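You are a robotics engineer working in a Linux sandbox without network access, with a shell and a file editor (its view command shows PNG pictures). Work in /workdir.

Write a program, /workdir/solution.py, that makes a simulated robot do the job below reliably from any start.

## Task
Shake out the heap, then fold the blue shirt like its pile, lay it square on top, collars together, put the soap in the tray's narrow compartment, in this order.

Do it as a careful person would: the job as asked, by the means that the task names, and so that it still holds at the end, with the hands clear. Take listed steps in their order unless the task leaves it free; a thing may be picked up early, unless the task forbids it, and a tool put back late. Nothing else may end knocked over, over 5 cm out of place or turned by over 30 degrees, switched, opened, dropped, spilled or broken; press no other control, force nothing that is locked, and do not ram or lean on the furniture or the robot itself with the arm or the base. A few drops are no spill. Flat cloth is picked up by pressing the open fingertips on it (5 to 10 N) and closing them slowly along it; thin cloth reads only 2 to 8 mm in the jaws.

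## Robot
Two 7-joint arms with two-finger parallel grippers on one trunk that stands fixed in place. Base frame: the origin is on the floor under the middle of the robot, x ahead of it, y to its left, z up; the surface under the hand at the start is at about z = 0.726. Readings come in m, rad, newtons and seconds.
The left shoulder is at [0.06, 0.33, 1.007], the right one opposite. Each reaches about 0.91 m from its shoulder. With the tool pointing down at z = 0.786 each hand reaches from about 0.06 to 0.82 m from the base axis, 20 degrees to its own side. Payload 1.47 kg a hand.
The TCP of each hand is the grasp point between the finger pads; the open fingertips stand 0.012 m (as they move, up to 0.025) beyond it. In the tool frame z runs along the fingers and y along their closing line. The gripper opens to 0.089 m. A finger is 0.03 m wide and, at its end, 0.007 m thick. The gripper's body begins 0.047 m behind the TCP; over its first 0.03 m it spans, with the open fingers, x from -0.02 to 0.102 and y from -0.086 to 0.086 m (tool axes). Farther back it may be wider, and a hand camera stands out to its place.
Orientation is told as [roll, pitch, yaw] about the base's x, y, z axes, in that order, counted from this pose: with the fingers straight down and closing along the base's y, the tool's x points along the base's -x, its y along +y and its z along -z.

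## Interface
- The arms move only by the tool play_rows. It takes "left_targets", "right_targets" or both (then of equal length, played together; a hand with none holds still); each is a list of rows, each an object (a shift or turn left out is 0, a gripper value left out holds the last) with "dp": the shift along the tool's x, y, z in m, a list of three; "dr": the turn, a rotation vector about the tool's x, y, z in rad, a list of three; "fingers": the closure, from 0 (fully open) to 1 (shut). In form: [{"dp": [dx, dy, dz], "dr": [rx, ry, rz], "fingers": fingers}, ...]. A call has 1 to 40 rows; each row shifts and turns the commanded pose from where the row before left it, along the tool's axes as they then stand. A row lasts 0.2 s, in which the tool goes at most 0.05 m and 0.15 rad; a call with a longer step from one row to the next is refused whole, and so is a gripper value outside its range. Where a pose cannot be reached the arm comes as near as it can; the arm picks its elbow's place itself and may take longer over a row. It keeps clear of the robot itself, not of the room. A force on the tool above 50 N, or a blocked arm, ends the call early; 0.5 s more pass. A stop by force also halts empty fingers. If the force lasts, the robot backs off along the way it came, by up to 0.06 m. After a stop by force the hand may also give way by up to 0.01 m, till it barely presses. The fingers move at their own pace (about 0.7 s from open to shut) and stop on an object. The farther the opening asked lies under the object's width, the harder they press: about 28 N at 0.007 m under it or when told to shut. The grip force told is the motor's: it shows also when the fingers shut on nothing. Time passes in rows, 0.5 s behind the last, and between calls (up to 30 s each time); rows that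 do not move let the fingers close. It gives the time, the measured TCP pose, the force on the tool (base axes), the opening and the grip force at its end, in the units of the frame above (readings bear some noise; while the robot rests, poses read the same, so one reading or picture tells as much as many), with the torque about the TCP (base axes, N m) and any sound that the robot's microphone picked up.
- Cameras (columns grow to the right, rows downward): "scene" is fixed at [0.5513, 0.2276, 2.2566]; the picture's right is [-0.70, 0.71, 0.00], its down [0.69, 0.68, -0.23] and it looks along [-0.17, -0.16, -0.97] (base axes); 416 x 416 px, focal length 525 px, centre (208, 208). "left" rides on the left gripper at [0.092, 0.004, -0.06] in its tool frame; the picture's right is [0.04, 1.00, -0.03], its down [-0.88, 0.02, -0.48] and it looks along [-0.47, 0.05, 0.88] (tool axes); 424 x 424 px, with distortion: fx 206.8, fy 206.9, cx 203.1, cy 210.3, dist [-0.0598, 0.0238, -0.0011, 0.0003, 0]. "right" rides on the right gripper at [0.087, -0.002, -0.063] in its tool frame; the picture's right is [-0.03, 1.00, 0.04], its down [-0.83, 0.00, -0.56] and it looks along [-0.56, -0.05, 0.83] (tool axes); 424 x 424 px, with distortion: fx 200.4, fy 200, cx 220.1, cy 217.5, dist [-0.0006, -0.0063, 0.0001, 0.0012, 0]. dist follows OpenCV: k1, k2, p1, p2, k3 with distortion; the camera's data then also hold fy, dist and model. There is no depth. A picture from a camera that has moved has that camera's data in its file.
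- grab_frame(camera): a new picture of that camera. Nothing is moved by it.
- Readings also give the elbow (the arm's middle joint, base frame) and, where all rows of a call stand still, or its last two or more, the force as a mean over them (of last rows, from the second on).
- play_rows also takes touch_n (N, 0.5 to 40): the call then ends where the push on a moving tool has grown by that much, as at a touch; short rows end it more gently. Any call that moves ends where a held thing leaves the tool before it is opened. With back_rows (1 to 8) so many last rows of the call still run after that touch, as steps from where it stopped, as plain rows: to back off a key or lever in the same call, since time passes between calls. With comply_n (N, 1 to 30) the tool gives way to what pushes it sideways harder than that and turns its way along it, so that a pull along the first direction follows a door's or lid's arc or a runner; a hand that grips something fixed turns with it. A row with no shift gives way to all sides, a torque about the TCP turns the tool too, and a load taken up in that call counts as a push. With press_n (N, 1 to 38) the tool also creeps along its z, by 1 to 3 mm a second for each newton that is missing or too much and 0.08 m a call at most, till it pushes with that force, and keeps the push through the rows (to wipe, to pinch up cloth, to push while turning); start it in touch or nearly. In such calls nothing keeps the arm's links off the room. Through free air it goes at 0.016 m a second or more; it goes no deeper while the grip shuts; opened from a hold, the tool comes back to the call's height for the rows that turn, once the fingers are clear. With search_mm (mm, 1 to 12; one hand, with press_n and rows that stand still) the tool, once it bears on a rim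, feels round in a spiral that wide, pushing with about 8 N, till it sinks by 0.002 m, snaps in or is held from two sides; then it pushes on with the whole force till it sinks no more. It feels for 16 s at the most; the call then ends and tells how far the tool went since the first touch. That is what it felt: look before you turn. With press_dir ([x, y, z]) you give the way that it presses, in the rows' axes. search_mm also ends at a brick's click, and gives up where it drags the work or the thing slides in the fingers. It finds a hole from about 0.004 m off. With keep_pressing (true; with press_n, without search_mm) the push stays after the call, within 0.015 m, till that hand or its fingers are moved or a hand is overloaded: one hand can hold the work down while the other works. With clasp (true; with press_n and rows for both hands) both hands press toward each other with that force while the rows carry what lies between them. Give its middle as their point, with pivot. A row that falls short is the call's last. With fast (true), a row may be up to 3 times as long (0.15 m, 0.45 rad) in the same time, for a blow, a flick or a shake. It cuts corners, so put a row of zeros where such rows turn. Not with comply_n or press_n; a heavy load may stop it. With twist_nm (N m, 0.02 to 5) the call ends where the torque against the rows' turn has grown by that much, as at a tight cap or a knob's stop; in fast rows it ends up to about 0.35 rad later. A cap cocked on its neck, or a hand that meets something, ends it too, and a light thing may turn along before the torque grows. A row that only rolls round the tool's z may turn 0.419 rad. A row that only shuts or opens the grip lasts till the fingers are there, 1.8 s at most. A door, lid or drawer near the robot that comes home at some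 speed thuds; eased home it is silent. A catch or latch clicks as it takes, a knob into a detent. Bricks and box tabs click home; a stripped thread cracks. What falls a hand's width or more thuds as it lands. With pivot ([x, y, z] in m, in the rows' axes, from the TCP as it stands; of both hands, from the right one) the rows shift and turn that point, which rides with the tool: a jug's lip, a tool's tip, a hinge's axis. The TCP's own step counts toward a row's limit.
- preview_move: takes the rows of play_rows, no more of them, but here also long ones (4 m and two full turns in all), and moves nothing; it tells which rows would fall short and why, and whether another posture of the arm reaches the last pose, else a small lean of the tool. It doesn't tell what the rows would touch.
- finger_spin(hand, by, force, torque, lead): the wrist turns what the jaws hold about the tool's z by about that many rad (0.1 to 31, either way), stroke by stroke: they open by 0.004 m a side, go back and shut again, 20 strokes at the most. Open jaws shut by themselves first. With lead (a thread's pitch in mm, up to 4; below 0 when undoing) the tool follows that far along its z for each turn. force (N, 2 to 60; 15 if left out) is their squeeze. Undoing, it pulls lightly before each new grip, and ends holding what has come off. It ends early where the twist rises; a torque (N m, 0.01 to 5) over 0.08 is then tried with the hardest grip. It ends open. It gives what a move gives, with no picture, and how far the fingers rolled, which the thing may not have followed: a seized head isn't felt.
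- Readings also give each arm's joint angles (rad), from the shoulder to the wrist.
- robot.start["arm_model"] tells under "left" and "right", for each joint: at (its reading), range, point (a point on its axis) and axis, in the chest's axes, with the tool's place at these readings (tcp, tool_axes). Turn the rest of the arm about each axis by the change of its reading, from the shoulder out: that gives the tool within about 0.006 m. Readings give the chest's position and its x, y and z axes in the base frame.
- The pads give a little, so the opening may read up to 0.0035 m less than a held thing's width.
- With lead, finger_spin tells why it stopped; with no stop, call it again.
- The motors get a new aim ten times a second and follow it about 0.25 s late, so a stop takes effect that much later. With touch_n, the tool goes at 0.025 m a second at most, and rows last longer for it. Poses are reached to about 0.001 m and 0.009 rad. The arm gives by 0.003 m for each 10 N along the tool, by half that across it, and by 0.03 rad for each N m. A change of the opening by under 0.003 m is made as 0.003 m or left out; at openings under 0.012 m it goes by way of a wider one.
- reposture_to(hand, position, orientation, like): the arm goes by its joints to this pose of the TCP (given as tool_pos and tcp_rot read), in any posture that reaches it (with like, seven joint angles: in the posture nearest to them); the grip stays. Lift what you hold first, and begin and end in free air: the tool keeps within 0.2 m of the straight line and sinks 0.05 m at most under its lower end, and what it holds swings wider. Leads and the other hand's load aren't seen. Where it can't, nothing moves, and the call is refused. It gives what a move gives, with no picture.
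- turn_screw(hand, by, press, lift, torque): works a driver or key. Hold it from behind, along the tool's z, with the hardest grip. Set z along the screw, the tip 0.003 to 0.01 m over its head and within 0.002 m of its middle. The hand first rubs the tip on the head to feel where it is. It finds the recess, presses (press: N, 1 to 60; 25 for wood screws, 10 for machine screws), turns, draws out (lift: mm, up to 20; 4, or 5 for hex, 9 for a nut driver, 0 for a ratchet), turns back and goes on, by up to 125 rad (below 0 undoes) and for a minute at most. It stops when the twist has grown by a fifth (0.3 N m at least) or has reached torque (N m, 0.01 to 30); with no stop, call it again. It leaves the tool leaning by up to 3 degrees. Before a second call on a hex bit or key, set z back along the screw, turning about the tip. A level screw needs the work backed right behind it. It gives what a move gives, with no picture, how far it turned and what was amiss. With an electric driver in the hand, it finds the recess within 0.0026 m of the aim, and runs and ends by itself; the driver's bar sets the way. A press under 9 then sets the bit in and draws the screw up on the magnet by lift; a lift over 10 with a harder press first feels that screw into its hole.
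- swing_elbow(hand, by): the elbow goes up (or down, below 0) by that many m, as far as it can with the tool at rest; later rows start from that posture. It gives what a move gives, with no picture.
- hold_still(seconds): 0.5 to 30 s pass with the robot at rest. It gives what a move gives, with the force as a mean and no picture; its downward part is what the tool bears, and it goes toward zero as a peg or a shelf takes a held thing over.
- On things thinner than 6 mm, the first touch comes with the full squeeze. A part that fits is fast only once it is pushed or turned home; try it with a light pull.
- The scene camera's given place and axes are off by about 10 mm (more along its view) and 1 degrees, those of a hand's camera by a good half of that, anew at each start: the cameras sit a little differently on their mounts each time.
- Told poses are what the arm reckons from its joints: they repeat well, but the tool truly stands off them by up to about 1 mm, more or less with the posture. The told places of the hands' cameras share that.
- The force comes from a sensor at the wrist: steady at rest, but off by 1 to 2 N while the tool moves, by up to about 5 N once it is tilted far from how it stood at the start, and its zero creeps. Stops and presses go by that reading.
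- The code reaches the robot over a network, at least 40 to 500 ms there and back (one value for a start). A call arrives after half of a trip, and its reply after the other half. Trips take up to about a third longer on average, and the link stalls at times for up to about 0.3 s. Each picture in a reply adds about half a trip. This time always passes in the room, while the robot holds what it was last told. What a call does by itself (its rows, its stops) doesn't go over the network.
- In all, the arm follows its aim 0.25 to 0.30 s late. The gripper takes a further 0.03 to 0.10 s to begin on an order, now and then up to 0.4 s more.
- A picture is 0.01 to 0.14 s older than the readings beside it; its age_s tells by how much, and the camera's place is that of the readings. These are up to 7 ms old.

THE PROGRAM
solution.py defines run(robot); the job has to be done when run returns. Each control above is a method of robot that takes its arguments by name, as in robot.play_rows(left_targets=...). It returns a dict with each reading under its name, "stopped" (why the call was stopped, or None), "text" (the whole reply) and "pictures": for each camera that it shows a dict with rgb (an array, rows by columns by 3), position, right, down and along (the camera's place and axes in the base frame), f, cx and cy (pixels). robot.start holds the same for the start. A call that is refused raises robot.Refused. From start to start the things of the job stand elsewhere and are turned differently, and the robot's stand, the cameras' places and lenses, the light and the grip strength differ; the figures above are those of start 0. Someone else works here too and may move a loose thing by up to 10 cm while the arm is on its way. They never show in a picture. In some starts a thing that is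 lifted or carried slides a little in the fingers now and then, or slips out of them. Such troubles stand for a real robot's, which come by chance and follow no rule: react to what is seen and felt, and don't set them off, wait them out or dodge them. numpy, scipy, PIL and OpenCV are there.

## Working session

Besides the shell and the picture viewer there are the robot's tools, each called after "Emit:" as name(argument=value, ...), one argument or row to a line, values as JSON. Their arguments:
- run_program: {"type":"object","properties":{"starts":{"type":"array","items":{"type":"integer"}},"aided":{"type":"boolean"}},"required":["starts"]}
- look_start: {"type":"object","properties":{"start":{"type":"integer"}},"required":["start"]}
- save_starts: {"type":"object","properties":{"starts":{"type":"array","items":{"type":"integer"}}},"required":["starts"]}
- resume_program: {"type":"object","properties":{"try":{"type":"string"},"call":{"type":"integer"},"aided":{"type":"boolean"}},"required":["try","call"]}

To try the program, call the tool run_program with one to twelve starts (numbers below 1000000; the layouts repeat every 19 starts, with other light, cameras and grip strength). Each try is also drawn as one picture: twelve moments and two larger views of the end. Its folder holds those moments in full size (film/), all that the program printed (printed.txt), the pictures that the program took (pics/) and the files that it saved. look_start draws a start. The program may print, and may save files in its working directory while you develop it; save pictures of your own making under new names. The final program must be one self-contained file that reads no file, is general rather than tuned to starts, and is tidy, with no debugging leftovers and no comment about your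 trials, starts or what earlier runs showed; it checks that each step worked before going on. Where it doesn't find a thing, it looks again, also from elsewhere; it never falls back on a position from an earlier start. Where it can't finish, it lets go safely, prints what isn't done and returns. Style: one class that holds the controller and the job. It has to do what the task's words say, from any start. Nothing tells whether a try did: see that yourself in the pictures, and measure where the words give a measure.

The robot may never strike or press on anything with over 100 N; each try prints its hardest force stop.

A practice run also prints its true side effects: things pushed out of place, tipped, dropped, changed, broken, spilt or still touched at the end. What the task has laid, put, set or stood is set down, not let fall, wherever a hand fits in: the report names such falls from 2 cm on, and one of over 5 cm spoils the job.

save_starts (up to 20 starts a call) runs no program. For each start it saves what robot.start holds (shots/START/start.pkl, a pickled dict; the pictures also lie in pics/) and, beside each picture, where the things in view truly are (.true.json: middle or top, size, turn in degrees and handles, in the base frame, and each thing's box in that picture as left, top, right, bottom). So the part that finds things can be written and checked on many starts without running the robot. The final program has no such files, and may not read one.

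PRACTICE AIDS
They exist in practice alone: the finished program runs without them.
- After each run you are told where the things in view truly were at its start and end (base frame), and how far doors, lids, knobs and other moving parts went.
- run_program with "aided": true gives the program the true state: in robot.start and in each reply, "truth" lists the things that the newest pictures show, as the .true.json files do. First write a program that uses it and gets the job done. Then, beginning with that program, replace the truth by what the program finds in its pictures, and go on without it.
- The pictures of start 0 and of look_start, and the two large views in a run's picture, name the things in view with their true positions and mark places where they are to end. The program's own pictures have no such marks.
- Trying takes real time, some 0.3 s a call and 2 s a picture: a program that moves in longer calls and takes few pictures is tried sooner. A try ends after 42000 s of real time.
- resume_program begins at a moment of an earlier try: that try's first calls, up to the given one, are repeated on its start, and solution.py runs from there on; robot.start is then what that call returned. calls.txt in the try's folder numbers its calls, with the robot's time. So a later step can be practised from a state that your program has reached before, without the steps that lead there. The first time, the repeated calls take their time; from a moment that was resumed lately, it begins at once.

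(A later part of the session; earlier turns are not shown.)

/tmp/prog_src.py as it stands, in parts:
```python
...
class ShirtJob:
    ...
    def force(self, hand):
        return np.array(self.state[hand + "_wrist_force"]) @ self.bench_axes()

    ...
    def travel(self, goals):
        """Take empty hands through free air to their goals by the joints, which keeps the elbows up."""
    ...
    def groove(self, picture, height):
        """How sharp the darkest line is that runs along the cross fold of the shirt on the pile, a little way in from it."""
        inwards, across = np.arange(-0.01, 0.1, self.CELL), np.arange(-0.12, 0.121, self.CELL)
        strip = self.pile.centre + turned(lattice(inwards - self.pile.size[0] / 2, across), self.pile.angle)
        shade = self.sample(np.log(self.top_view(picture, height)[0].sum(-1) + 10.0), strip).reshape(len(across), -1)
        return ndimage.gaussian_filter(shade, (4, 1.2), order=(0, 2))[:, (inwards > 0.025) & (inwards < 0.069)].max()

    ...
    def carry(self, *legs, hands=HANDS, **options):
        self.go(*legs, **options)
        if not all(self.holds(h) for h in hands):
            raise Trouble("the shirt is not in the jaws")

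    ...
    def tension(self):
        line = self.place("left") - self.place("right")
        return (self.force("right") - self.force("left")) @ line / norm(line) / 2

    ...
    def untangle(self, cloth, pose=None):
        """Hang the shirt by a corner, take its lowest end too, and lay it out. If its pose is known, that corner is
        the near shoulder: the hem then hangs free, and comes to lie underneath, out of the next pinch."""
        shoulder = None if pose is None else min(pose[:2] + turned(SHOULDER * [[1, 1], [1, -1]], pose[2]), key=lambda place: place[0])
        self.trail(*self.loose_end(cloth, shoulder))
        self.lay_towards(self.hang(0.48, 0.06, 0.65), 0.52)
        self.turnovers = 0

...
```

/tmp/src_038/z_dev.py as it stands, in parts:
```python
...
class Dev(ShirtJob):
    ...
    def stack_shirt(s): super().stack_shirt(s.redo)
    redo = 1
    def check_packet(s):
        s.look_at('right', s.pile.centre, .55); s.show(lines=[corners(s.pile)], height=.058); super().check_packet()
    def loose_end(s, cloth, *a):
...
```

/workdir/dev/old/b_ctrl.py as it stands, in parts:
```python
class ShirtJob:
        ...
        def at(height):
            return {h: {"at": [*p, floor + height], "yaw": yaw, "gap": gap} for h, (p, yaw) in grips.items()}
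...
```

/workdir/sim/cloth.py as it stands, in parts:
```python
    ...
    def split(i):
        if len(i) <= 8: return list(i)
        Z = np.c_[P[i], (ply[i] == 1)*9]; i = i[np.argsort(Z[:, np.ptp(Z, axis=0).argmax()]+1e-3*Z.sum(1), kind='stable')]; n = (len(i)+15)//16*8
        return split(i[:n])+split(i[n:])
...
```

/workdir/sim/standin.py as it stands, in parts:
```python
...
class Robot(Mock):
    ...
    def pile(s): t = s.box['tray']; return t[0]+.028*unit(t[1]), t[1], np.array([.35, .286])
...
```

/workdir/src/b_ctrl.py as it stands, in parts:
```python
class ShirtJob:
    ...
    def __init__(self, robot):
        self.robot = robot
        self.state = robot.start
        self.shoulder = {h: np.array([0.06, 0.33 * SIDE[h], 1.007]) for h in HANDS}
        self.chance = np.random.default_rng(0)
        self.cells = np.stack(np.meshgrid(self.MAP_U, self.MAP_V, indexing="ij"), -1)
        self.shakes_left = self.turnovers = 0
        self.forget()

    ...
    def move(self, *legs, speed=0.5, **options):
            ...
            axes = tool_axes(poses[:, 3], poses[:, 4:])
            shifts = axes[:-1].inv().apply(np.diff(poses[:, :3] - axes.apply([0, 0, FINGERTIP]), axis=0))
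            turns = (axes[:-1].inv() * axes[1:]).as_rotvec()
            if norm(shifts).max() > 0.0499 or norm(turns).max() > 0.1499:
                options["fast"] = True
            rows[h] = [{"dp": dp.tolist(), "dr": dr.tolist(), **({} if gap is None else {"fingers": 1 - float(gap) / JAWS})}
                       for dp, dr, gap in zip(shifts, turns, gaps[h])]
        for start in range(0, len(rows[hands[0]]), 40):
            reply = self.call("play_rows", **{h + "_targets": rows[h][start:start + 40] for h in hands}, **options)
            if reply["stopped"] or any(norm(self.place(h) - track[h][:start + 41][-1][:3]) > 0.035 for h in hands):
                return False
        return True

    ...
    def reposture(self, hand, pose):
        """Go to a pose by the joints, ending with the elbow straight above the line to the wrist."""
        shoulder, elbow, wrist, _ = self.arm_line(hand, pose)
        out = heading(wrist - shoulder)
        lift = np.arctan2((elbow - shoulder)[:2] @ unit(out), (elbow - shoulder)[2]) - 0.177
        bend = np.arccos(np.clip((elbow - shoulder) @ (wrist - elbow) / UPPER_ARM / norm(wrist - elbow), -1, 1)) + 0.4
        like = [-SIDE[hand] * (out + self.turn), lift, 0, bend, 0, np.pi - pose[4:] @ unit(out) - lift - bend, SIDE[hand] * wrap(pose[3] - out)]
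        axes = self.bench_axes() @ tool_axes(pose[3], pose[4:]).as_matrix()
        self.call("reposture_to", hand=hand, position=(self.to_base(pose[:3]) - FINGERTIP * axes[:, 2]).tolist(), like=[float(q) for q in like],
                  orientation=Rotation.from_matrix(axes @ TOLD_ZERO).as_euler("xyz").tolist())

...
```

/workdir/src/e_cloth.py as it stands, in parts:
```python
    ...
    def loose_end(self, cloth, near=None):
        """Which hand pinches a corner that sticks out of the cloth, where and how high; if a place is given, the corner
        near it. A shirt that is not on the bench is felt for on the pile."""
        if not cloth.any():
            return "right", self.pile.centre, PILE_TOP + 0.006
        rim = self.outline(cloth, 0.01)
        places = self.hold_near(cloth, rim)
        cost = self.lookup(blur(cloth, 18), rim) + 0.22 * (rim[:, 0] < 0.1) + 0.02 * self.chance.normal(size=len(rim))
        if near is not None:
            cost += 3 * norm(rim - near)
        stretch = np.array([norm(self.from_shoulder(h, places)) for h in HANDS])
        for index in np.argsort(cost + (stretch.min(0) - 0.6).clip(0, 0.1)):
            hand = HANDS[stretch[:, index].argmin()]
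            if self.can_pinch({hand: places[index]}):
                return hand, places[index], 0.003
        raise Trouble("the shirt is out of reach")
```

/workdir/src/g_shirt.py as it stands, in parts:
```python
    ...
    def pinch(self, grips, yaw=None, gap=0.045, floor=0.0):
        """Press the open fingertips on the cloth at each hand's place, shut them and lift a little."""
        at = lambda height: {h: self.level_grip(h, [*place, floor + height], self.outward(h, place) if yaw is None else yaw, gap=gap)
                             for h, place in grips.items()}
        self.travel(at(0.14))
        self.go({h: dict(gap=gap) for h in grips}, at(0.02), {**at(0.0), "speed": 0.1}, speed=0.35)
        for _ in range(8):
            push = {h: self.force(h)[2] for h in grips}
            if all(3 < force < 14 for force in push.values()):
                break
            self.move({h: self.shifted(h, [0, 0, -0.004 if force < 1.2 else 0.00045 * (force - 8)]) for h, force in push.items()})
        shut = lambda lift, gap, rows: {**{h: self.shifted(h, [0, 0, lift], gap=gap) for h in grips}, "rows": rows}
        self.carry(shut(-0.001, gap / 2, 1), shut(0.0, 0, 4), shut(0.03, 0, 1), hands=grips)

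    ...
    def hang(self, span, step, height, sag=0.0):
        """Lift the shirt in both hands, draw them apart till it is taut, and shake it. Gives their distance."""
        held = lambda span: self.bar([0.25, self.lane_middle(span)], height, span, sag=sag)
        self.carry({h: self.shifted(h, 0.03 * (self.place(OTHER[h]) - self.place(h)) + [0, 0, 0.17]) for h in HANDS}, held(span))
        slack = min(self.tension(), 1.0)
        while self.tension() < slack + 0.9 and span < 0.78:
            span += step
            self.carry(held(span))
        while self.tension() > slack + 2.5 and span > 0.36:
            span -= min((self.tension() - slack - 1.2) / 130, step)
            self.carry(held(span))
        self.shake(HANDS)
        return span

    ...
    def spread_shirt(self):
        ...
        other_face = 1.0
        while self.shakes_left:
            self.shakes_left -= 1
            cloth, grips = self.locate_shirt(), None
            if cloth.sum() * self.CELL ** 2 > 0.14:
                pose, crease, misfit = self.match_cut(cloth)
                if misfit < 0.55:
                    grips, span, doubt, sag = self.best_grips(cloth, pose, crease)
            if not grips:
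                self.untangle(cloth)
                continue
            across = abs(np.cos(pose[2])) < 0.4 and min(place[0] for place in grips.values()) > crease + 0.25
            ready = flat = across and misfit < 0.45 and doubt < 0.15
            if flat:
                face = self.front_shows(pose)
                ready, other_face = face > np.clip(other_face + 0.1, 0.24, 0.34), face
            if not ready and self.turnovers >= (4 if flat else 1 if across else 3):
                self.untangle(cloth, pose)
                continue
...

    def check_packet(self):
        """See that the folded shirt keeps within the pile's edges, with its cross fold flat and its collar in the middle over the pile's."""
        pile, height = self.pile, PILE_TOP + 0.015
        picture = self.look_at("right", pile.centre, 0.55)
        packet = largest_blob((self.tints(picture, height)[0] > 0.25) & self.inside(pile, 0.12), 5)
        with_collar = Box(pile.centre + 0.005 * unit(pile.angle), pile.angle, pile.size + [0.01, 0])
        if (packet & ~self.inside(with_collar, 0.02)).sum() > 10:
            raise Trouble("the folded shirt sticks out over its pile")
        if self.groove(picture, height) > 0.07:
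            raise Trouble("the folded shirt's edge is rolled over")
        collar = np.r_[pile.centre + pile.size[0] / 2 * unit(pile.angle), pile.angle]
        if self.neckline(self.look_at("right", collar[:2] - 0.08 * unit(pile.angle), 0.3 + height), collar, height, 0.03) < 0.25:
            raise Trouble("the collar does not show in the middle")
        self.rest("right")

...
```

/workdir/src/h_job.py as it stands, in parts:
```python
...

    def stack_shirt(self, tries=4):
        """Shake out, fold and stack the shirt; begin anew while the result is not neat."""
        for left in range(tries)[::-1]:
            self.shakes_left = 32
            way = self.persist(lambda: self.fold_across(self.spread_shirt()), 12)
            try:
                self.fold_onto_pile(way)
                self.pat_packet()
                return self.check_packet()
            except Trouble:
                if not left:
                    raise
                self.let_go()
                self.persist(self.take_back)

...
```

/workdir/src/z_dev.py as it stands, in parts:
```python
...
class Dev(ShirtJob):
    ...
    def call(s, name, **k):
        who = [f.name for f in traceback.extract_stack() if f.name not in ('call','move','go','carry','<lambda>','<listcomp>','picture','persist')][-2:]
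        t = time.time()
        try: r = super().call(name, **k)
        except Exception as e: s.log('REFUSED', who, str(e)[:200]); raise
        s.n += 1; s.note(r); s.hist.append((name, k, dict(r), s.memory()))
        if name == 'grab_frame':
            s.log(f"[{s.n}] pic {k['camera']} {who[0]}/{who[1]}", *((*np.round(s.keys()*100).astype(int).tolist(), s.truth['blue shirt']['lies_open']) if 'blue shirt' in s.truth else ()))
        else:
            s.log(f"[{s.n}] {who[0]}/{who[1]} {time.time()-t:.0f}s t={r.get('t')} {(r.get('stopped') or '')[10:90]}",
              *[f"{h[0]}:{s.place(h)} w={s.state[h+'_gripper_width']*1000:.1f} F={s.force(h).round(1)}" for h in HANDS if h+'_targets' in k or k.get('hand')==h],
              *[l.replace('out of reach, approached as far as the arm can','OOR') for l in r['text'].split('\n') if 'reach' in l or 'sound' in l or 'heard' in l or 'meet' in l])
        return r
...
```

View /workdir/dbg/t.png

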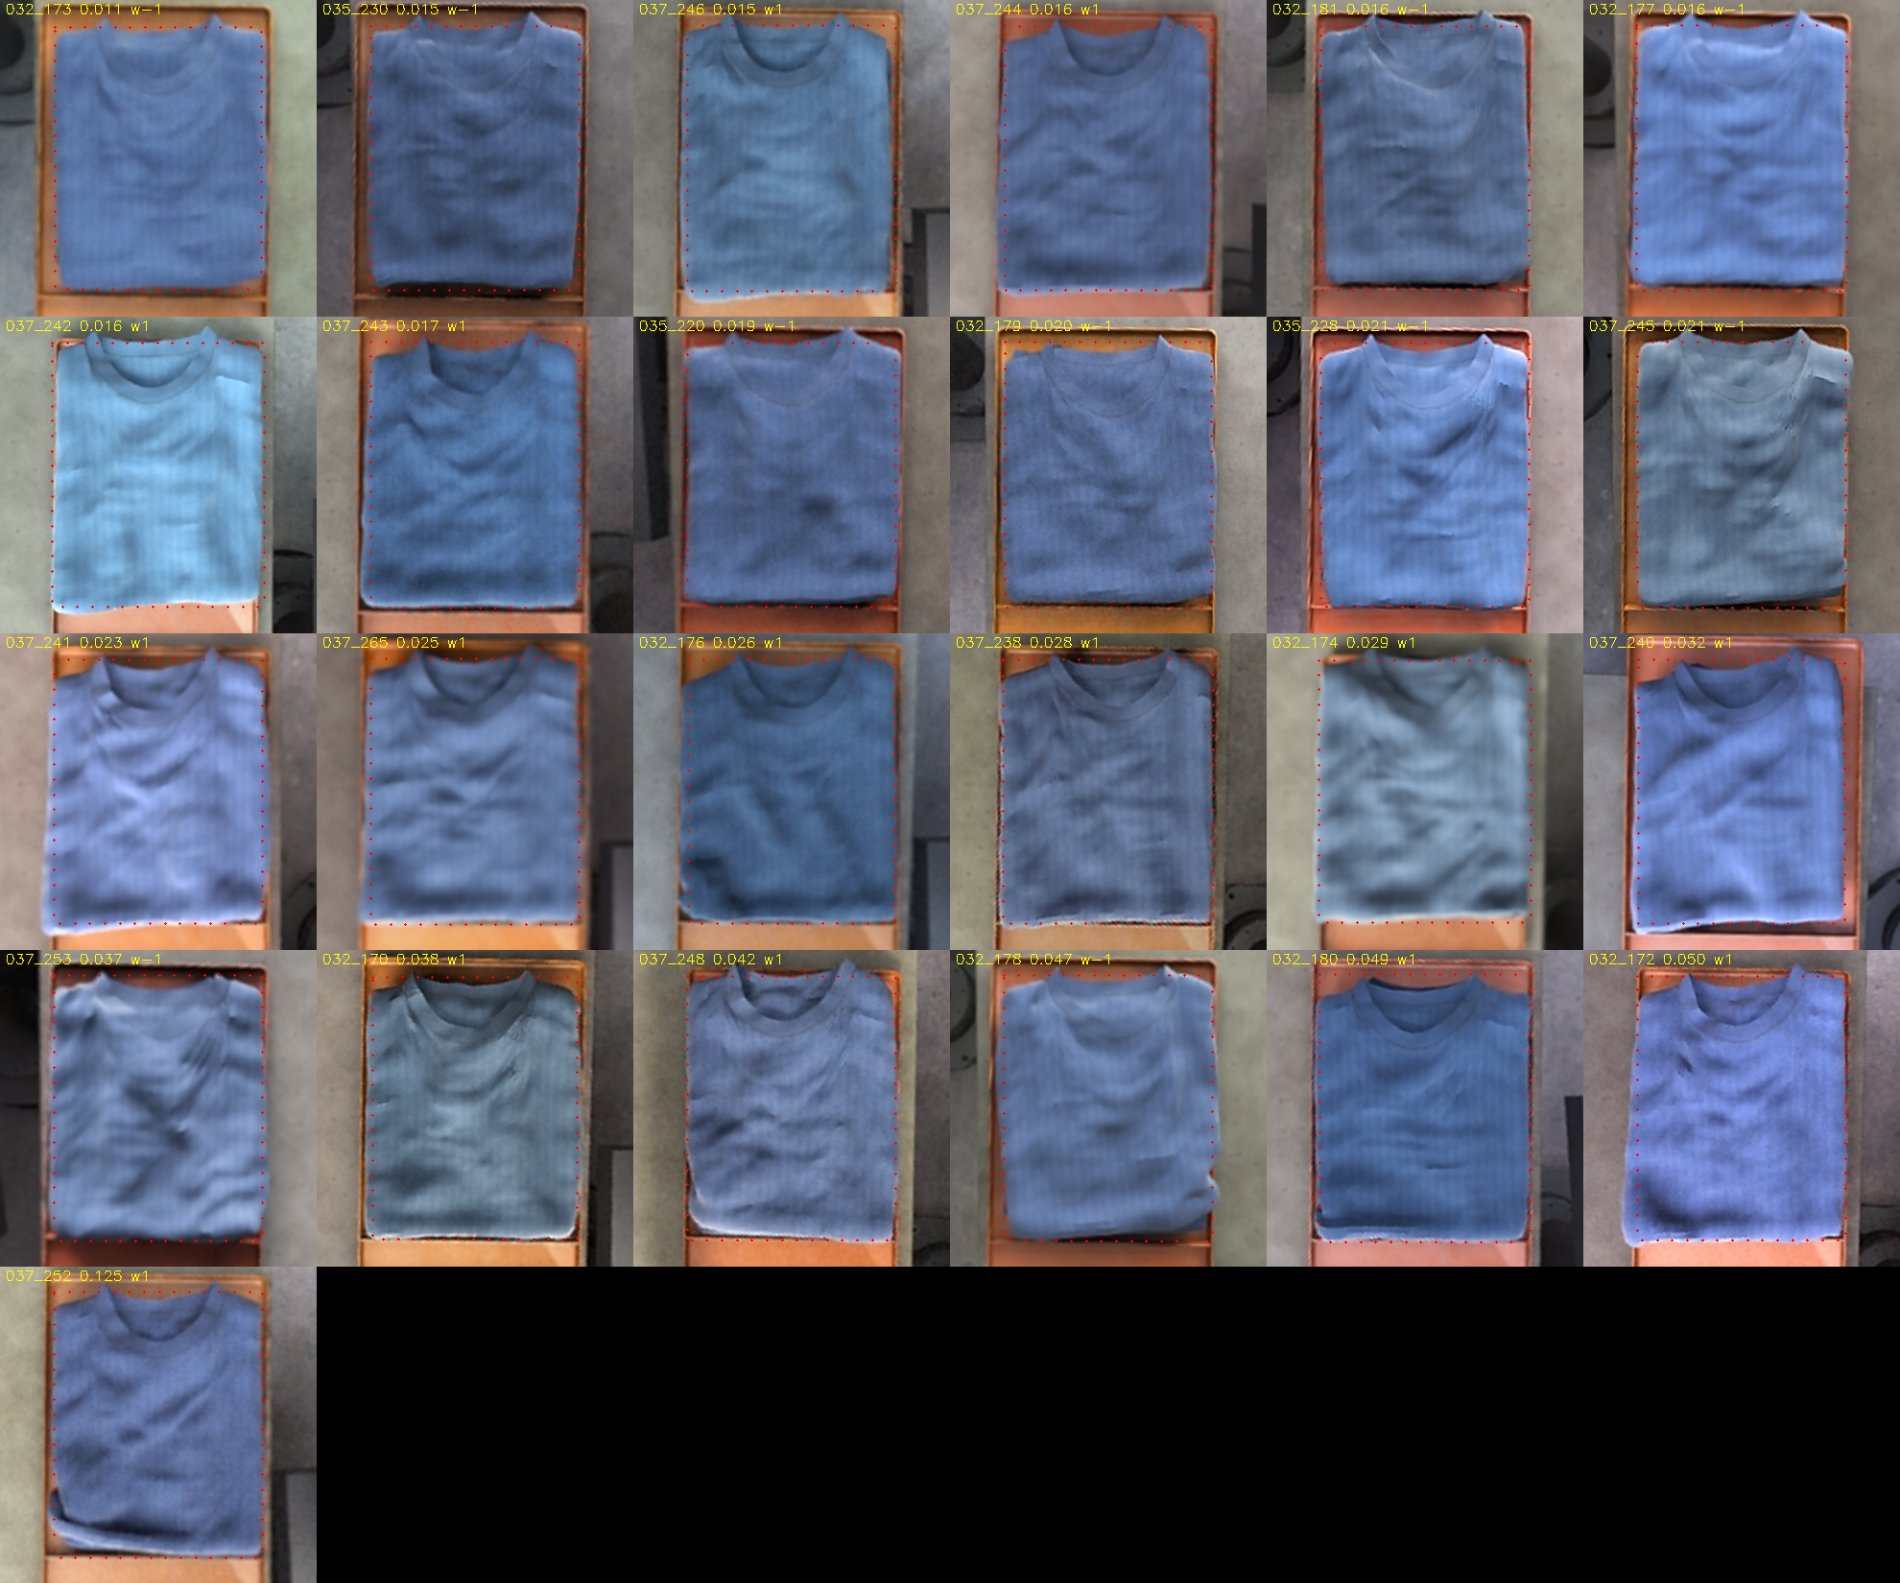

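```bash
cd /workdir; python3 - <<'E'
import re,glob,numpy as np
np.set_printoptions(precision=1,suppress=True,linewidth=220)
for d in sorted(glob.glob('runs/03[257]_*')):
    try: L=open(d+'/log.txt').read().split('\n')
    except: continue
    last={}; Z={'l':[],'r':[]}; P=[]; prev=''
    for l in L:
        if not l.startswith('['): continue
        ms=re.findall(r'([lr]):\[(.*?)\] w=\S+ F=\[(.*?)\]',l)
        if '/pinch ' in l and '/pinch ' not in prev:
            for h,p,f in ms:
                if h in last: Z[h].append(last[h]); P.append(float(f.split()[2]))
        for h,p,f in ms: last[h]=np.array(f.split(),float)
        prev=l
    print(d[5:].replace('start',''),*[f"{h} mean{np.mean(Z[h],0)} zmax {np.abs(np.array(Z[h])[:,2]).max():.1f}" for h in 'lr'],'first push',np.percentile(P,[0,50,100]))
E
sed -n 95,185p runs/038_start276/calls.txt | sed 's/ s / /; s/play_rows/P/; s/reposture_to/R/; s/grab_frame/PIC/' | tr '\n' ';'; ls runs/038_start276/pics | grep -v png | head -3; cat runs/038_start276/pics/227_left.json
```

```text
032_170 l mean[0.  0.5 0.4] zmax 0.9 r mean[-0.1 -1.4  0. ] zmax 0.3 first push [-0.1  2.3  4. ]
032_171 l mean[-0.1  0.3  0.1] zmax 0.8 r mean[-0.3  0.5  0.3] zmax 1.3 first push [-1.   1.2  5.1]
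032_172 l mean[-0.   0.3 -0.2] zmax 1.4 r mean[0.1 0.2 0.5] zmax 0.8 first push [0.1 0.9 7. ]
032_173 l mean[-0.1  0.2  0.2] zmax 0.5 r mean[ 0.1 -0.1 -0.1] zmax 0.4 first push [-0.3  2.   4.3]
032_174 l mean[-0.2 -0.4  0.2] zmax 0.6 r mean[ 0.  -0.2 -0. ] zmax 0.6 first push [0.1 1.4 6.7]
032_175 l mean[-0.1  0.8 -0. ] zmax 1.0 r mean[ 0.4  0.4 -0.3] zmax 1.0 first push [-0.6  0.3  7.6]
032_176 l mean[ 0.1  0.  -0.2] zmax 0.6 r mean[-0.7  0.1  0.3] zmax 0.8 first push [-0.4  1.9  7.8]
032_177 l mean[-0.2  0.2 -0.5] zmax 0.9 r mean[0.6 0.1 0.4] zmax 0.9 first push [-0.1  1.4  3.8]
032_178 l mean[-0.2  0.2 -0.1] zmax 0.8 r mean[-0.1  0.2 -0.1] zmax 0.4 first push [-0.5  1.7  6.5]
032_179 l mean[-0.1  0.2 -0.1] zmax 0.5 r mean[ 0.5 -0.2  0.6] zmax 1.5 first push [-0.2  1.6  7.3]
032_180 l mean[ 0.2  0.1 -0.3] zmax 0.6 r mean[-0.5 -0.3  0.3] zmax 0.5 first push [0.5 1.5 8.8]
032_181 l mean[-0.1  0.5 -0.2] zmax 0.7 r mean[ 0.2 -0.4  0.1] zmax 0.7 first push [-0.2  0.9 11.6]
035_219 l mean[0.4 0.1 0. ] zmax 0.8 r mean[-0.2 -0.1  0.4] zmax 0.7 first push [0.  2.7 9.2]
035_220 l mean[ 0.1  0.1 -0.2] zmax 0.7 r mean[-0.2 -0.4  0.1] zmax 0.4 first push [-0.2  1.8  4.9]
035_221 l mean[ 0.3 -0.2 -0.1] zmax 0.6 r mean[-0.2 -0.2  0.2] zmax 0.6 first push [0.4 1.8 6.7]
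035_222 l mean[-0.1 -0.1  0.2] zmax 0.3 r mean[ 0.1  0.3 -0.4] zmax 1.2 first push [-0.8  0.9 10.4]
035_223 l mean[-0.1 -0.4  0.6] zmax 0.8 r mean[ 0.  -0.5 -0. ] zmax 0.4 first push [0.3 1.3 3.3]
035_224 l mean[ 0.3  0.2 -0.2] zmax 1.3 r mean[-0.1 -0.2 -0.2] zmax 0.6 first push [-0.1  1.1  6.1]
035_225 l mean[ 0.1 -0.2  0.1] zmax 0.2 r mean[-0.2  0.2  0.2] zmax 0.8 first push [0.4 1.1 6.8]
035_226 l mean[ 0.4 -0.3 -0.2] zmax 0.6 r mean[ 0.  -0.4  0.1] zmax 0.5 first push [-0.4  1.1  5.4]
035_227 l mean[-0. -0. -0.] zmax 0.2 r mean[ 0.1  0.1 -0.1] zmax 0.3 first push [0.1 1.4 5.7]
035_228 l mean[-0.   0.1 -0. ] zmax 0.1 r mean[0.3 0.1 0. ] zmax 0.2 first push [0.3 1.1 4.4]
035_229 l mean[ 0.3  0.2 -0.5] zmax 0.9 r mean[0.  0.3 0.4] zmax 0.8 first push [0.  1.7 8.5]
035_230 l mean[ 0.  -0.4  0.2] zmax 0.6 r mean[-0.1 -0.3  0.3] zmax 0.5 first push [0.4 1.5 5.8]
037_238 l mean[-0.  -0.3 -0.1] zmax 0.5 r mean[ 0.  -0.2  0.3] zmax 0.5 first push [ 0.2  1.1 12.8]
037_240 l mean[ 0.4 -0.1  0.2] zmax 0.7 r mean[ 0.5  0.3 -0.1] zmax 0.3 first push [-0.5  0.5  4.8]
037_241 l mean[ 0.   0.5 -0.4] zmax 0.8 r mean[0.  0.1 0.1] zmax 0.2 first push [-0.1  0.6  6.1]
037_242 l mean[0.2 0.3 0.1] zmax 0.4 r mean[-0.   0.3  0.2] zmax 0.6 first push [0.  1.1 3.5]
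037_243 l mean[ 0.1  0.2 -0.5] zmax 1.0 r mean[-0.1  0.2  0.3] zmax 0.5 first push [0.5 1.5 6.8]
037_244 l mean[-0.1 -0.1  0.1] zmax 0.2 r mean[0.1 0.3 0.1] zmax 0.4 first push [0.8 2.1 9.4]
037_245 l mean[ 0.1 -0.1 -0.3] zmax 0.6 r mean[-0.6 -0.  -0.2] zmax 0.3 first push [0.  2.  6.2]
037_246 l mean[-0.   0.4  0. ] zmax 0.3 r mean[-0.1  0.2 -0.3] zmax 0.5 first push [-0.2  1.2  6.8]
037_248 l mean[0.1 0.  0.1] zmax 0.5 r mean[-0.4 -0.2 -0.2] zmax 0.6 first push [-0.1  1.1  4.7]
037_252 l mean[ 0.  -0.1 -0.1] zmax 0.3 r mean[-0.2  0.2 -0.2] zmax 0.4 first push [-0.2  1.7  8.6]
037_253 l mean[0.2 0.1 0.2] zmax 0.6 r mean[ 0.  -0.4 -0.1] zmax 0.5 first push [-0.2  1.   3.9]
037_265 l mean[-0.2 -0.1 -0.1] zmax 0.8 r mean[ 0.   0.  -0.3] zmax 0.4 first push [-0.2  0.3  6.5]
95 177.9 R;96 180.2 P;97 181.2 P;98 182.1 P;99 188.9 P;100 191.6 P;101 192.6 P;102 194.7 P;103 199.5 P;104 202.9 P;105 205.3 R;106 207.3 R;107 207.5 PIC;108 210.7 R;109 213.8 R;110 216.7 P;111 217.7 P;112 218.6 P;113 226.3 P;114 229.8 P;115 232.7 P;116 236.4 P;117 236.7 PIC;118 238.9 R;119 241.1 P;120 247.8 P;121 250.8 P;122 253.6 P;123 258.4 P;124 261.5 P;125 264.7 R;126 266.9 R;127 267.1 PIC;128 269.8 R;129 272.4 R;130 274.6 P;131 275.6 P;132 278.9 P;133 282.1 P;134 284.9 P;135 289.7 P;136 292.4 P;137 294.8 R;138 296.8 R;139 297.0 PIC;140 300.9 R;141 301.2 PIC;142 304.2 R;143 306.2 R;144 308.4 P;145 309.4 P;146 313.5 P;147 315.9 P;148 318.8 P;149 324.3 P;150 327.2 P;151 329.6 R;152 331.6 R;153 331.9 PIC;154 336.0 R;155 336.2 PIC;156 339.3 R;157 342.2 R;158 345.1 P;159 346.1 P;160 349.5 P;161 352.8 P;162 355.6 P;163 361.2 P;164 363.9 P;165 365.9 R;166 369.1 R;167 369.3 PIC;168 372.5 R;169 375.0 R;170 377.1 P;171 378.1 P;172 381.3 P;173 384.4 P;174 388.3 P;175 391.3 P;176 391.5 PIC;177 394.8 R;178 397.8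 P;179 398.7 P;180 399.7 P;181 406.7 P;182 409.6 P;183 412.4 P;184 418.0 P;185 420.9 P;000_left.json
000_right.json
000_scene.json
{"position": [0.4273, -0.0435, 1.4138], "right": [-0.1513, -0.9868, 0.0579], "down": [-0.9884, 0.1502, -0.0219], "along": [0.013, -0.0606, -0.9981], "f": 197.2, "cx": 210.5, "cy": 205.8, "fy": 197.3, "dist": [-0.0477, 0.0132, -0.0007, -0.0003, 0], "model": "radial", "age_s": 0.052}
```

```bash
cd /workdir; cat ed; cat src/final.sh; ./ed <<'E'
rep('''        self.shakes_left = self.turnovers = 0''','''        self.shakes_left = self.turnovers = self.tangles = 0''')
rep('''        """Lift the shirt in both hands, draw them apart till it is taut, and shake it. Gives their distance."""''',
'''        """Lift the shirt in both hands, draw them apart till it is taut, and shake it. Gives their distance.
        The pull is counted from what the sensors read while the shirt hangs slack."""''')
rep('''        slack = min(self.tension(), 1.0)
''','''        if self.tension() > 1.0:
            span -= 2 * step
            self.carry(held(span))
        slack = min(self.tension(), 5.0)
''')
rep('''        self.travel(at(0.14))
''','''        self.travel(at(0.14))
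        unloaded = {h: self.force(h)[2] for h in grips}
''')
rep('''push = {h: self.force(h)[2] for h in grips}''','''push = {h: self.force(h)[2] - unloaded[h] for h in grips}''')
rep('''        near it. A shirt that is not on the bench is felt for on the pile."""''',
'''        near it. The longer the shirt stays tangled, the more is left to chance. A shirt that is not on the bench is felt for on the pile."""''')
rep('''0.22 * (rim[:, 0] < 0.1) + 0.02 * self.chance.normal(size=len(rim))
''','''0.22 * (rim[:, 0] < 0.1)
        cost += 0.02 * self.chance.normal(size=len(rim)) + np.interp(self.tangles, [2, 6], [0, 0.8]) * rim @ self.chance.normal(size=2)
''')
rep('''            if not grips:
                self.untangle(cloth)
''','''            self.tangles = 0 if grips else self.tangles + 1
            if not grips:
                self.untangle(cloth)
''')
rep('''def check_packet(self):''','''def check_packet(self, groove_limit):''')
rep('''self.groove(picture, height) > 0.07:''','''self.groove(picture, height) > groove_limit:''')
rep('''def stack_shirt(self, tries=4):
        """Shake out, fold and stack the shirt; begin anew while the result is not neat."""''','''def stack_shirt(self, tries=5):
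        """Shake out, fold and stack the shirt; begin anew while the result is not neat. Early tries are judged more strictly."""''')
rep('''return self.check_packet()''','''return self.check_packet(0.064 - 0.006 * left)''')
E
sed -i 's/def check_packet(s):/def check_packet(s, *a):/; s/super().check_packet()/super().check_packet(*a)/' src/z_dev.py; cat /tmp/fold.txt; cat /tmp/e.py; cat src/mk.sh; cat sim/r1.py
```

```text
#!/bin/bash
cd /workdir; (echo "from dbg.ed import *"; cat) | tee /tmp/last_ed.py | python3 - && src/mk.sh /tmp/e.py
#!/bin/bash
cd /workdir/src; { cat [a-x]_*.py; printf '\n\ndef run(robot):\n    ShirtJob(robot).work()\n'; } > ../solution.py; python3 -m py_compile ../solution.py
c.cleared(); m.SHIRT_LENGTH=.66; sd=1 if seed%2 else -1
r.c.flat((.27,.13-.31*sd),sd*np.pi/2); r.c.run(.3)
way=c.fold_across(np.array([.27,.13-.31*sd,sd*np.pi/2])); c.fold_onto_pile(way); c.pat_packet()
try: c.check_packet()
except Trouble as e: print(e)
X[:N,:2]+=3; c.tray_back(); c.store_soap(); c.basket_back(); c.picture("right"); c.show()
def experiment(c):
    c.limit = 45; c.redo = 4; c.work(); c.look_at('right', c.tray.centre, .5); c.show(height=.058); c.picture('left'); c.show()
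#!/bin/bash
cd /workdir/src; cat [a-x]_*.py z_dev.py "$@" > ../solution.py; python3 -m py_compile ../solution.py
from standin import *
from multiprocessing import Pool
import traceback, shutil, time
def job(a):
    i, seed = a; d = f'/tmp/sim/{i}_{seed}'; shutil.rmtree(d, ignore_errors=True); os.makedirs(d); os.chdir(d); t = time.time()
    r = Robot(i, seed); c, m = controller(r); out = ''
    try: exec(sys.argv[1], {**vars(m), **globals(), 'c': c, 'r': r, 'm': m, 'seed': seed})
    except Exception: out = traceback.format_exc()[-330:]
    L = {int(l[1:l.index(']')]): l.split()[1] for l in open('log.txt') if l[0] == '[' and l[1:l.index(']')].isdigit()}
    print(i, seed, 't=%.0f/%.0f real %.0f' % (r.t, r.active, time.time()-t), ' '.join(f'{n}{L.get(n,"")}:{k}={v}' for (n, k), v in r.warn.items()), out, flush=True)
if __name__ == '__main__': Pool(2).map(job, eval(sys.argv[2]), 1)
```

```bash
cd /workdir; src/mk.sh /tmp/e.py; sed -i 's/c.check_packet()/c.check_packet(.04)/' /tmp/fold.txt; cd sim; (timeout 500 python3 r1.py "$(cat /tmp/fold.txt)" '[(4,1)]' & timeout 500 python3 r1.py "c.cleared(); c.shakes_left=2; c.tangles=5; t0=c.tension; c.tension=lambda: t0()+2.2; c.spread_shirt()" '[(10,2)]'; wait); grep -c . /tmp/sim/10_2/log.txt; grep hang /tmp/sim/10_2/log.txt | cut -c1-150
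```

```text
4 1 t=266/21 real 16 28travel/reposture:arms=0.032 29fold_onto_pile/pinch:arms=0.032 30fold_onto_pile/pinch:arms=0.027 31fold_onto_pile/pinch:arms=0.027 32fold_onto_pile/pinch:arms=0.027 33fold_onto_pile/pinch:arms=0.027 34<module>/fold_onto_pile:arms=0.014 
10 2 t=102/46 real 20  : c, 'r': r, 'm': m, 'seed': seed})
         ~~~~^^^^^^^^^^^^^^^^^^^^^^^^^^^^^^^^^^^^^^^^^^^^^^^^^^^^^^^^^^^^^^^^^^^^^^^^^^^^^
  File "<string>", line 1, in <module>
  File "/workdir/solution.py", line 1124, in spread_shirt
    raise Trouble("the shirt does not come to lie flat")
sol.Trouble: the shirt does not come to lie flat

49
[16] untangle/hang 1s t=37.2  l:[0.25  0.351 0.65 ] w=4.0 F=[ 0.2 -0.3 -0.5] r:[ 0.25  -0.129  0.65 ] w=4.0 F=[-0.1  0.3 -0.6]
[17] untangle/hang 0s t=38.6  l:[0.25  0.231 0.65 ] w=4.0 F=[ 0.1 -0.2 -0.4] r:[ 0.25  -0.129  0.65 ] w=4.0 F=[-0.1  0.2 -0.6]
[18] untangle/hang 0s t=39.7  l:[0.25  0.291 0.65 ] w=4.0 F=[ 0.1 -0.2 -0.5] r:[ 0.25  -0.129  0.65 ] w=4.0 F=[-0.   0.2 -0.6]
[19] untangle/hang 0s t=40.9  l:[0.25  0.351 0.65 ] w=4.0 F=[ 0.1 -0.3 -0.5] r:[ 0.25  -0.129  0.65 ] w=4.0 F=[-0.1  0.3 -0.6]
[20] untangle/hang 0s t=42.1  l:[0.25  0.411 0.65 ] w=4.0 F=[ 0.1 -0.4 -0.6] r:[ 0.25  -0.129  0.65 ] w=4.0 F=[-0.1  0.4 -0.6]
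[21] untangle/hang 0s t=43.2  l:[0.25  0.471 0.65 ] w=4.0 F=[ 0.  -0.5 -0.6] r:[ 0.25  -0.129  0.65 ] w=4.0 F=[ 0.   0.6 -0.5]
[22] untangle/hang 0s t=44.4  l:[0.25 0.52 0.65] w=4.0 F=[ 0.1 -1.6 -0.8] r:[ 0.25 -0.14  0.65] w=4.0 F=[ 0.1  1.8 -0.6]
[23] hang/shake 1s t=47.0  l:[0.25 0.52 0.65] w=4.0 F=[ 0.1 -1.6 -0.8] r:[ 0.25 -0.14  0.65] w=4.0 F=[ 0.   1.8 -0.6]
[35] spread_shirt/hang 1s t=77.6  l:[0.25 0.37 0.67] w=4.0 F=[-0.  -0.2 -0.6] r:[ 0.25  -0.129  0.67 ] w=4.0 F=[-0.   0.2 -0.5]
[36] spread_shirt/hang 0s t=78.7  l:[0.25 0.31 0.67] w=4.0 F=[ 0.  -0.1 -0.6] r:[ 0.25  -0.129  0.67 ] w=4.0 F=[ 0.   0.2 -0.6]
[37] spread_shirt/hang 0s t=79.9  l:[0.25 0.34 0.67] w=4.0 F=[ 0.  -0.2 -0.6] r:[ 0.25  -0.129  0.67 ] w=4.0 F=[-0.   0.2 -0.5]
[38] spread_shirt/hang 0s t=81.1  l:[0.25 0.37 0.67] w=4.0 F=[ 0.  -0.3 -0.6] r:[ 0.25  -0.129  0.67 ] w=4.0 F=[-0.   0.2 -0.5]
[39] spread_shirt/hang 0s t=82.3  l:[0.25 0.4  0.67] w=4.0 F=[ 0.  -0.4 -0.6] r:[ 0.25  -0.129  0.67 ] w=4.0 F=[-0.   0.4 -0.5]
[40] spread_shirt/hang 0s t=83.4  l:[0.25 0.43 0.67] w=4.0 F=[ 0.  -0.6 -0.6] r:[ 0.25  -0.129  0.67 ] w=4.0 F=[-0.   0.6 -0.5]
[41] spread_shirt/hang 0s t=84.6  l:[0.25 0.46 0.67] w=4.0 F=[ 0.  -1.  -0.6] r:[ 0.25  -0.129  0.67 ] w=4.0 F=[-0.   1.  -0.5]
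[42] spread_shirt/hang 0s t=85.8  l:[0.25 0.49 0.67] w=4.0 F=[ 0.  -1.6 -0.6] r:[ 0.25  -0.129  0.67 ] w=4.0 F=[-0.   1.6 -0.5]
[43] hang/shake 1s t=88.4  l:[0.25 0.49 0.67] w=4.0 F=[ 0.  -1.5 -0.5] r:[ 0.25  -0.129  0.67 ] w=4.0 F=[ 0.   1.6 -0.4]
```

```bash
cd /workdir; src/final.sh; cp solution.py /tmp/final_039.py; cp -r src /tmp/src_039; diff /tmp/final_038.py solution.py; python3 -m pyflakes solution.py 2>/dev/null; tail -5 solution.py
```

```text
178c178
<         self.shakes_left = self.turnovers = 0
---
>         self.shakes_left = self.turnovers = self.tangles = 0
718c718
<         near it. A shirt that is not on the bench is felt for on the pile."""
---
>         near it. The longer the shirt stays tangled, the more is left to chance. A shirt that is not on the bench is felt for on the pile."""
723c723,724
<         cost = self.lookup(blur(cloth, 18), rim) + 0.22 * (rim[:, 0] < 0.1) + 0.02 * self.chance.normal(size=len(rim))
---
>         cost = self.lookup(blur(cloth, 18), rim) + 0.22 * (rim[:, 0] < 0.1)
>         cost += 0.02 * self.chance.normal(size=len(rim)) + np.interp(self.tangles, [2, 6], [0, 0.8]) * rim @ self.chance.normal(size=2)
956a958
>         unloaded = {h: self.force(h)[2] for h in grips}
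959c961
<             push = {h: self.force(h)[2] for h in grips}
---
>             push = {h: self.force(h)[2] - unloaded[h] for h in grips}
1038c1040,1041
<         """Lift the shirt in both hands, draw them apart till it is taut, and shake it. Gives their distance."""
---
>         """Lift the shirt in both hands, draw them apart till it is taut, and shake it. Gives their distance.
>         The pull is counted from what the sensors read while the shirt hangs slack."""
1041c1044,1047
<         slack = min(self.tension(), 1.0)
---
>         if self.tension() > 1.0:
>             span -= 2 * step
>             self.carry(held(span))
>         slack = min(self.tension(), 5.0)
1093a1100
>             self.tangles = 0 if grips else self.tangles + 1
1187c1194
<     def check_packet(self):
---
>     def check_packet(self, groove_limit):
1195c1202
<         if self.groove(picture, height) > 0.07:
---
>         if self.groove(picture, height) > groove_limit:
1222,1223c1229,1230
<     def stack_shirt(self, tries=4):
<         """Shake out, fold and stack the shirt; begin anew while the result is not neat."""
---
>     def stack_shirt(self, tries=5):
>         """Shake out, fold and stack the shirt; begin anew while the result is not neat. Early tries are judged more strictly."""
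1230c1237
<                 return self.check_packet()
---
>                 return self.check_packet(0.064 - 0.006 * left)
                    return


def run(robot):
    ShirtJob(robot).work()
```

```bash
cd /workdir; cmp solution.py /tmp/final_039.py && echo same; ls runs | tail -3
```

```text
same
038_start279
038_start280
038_start281
```

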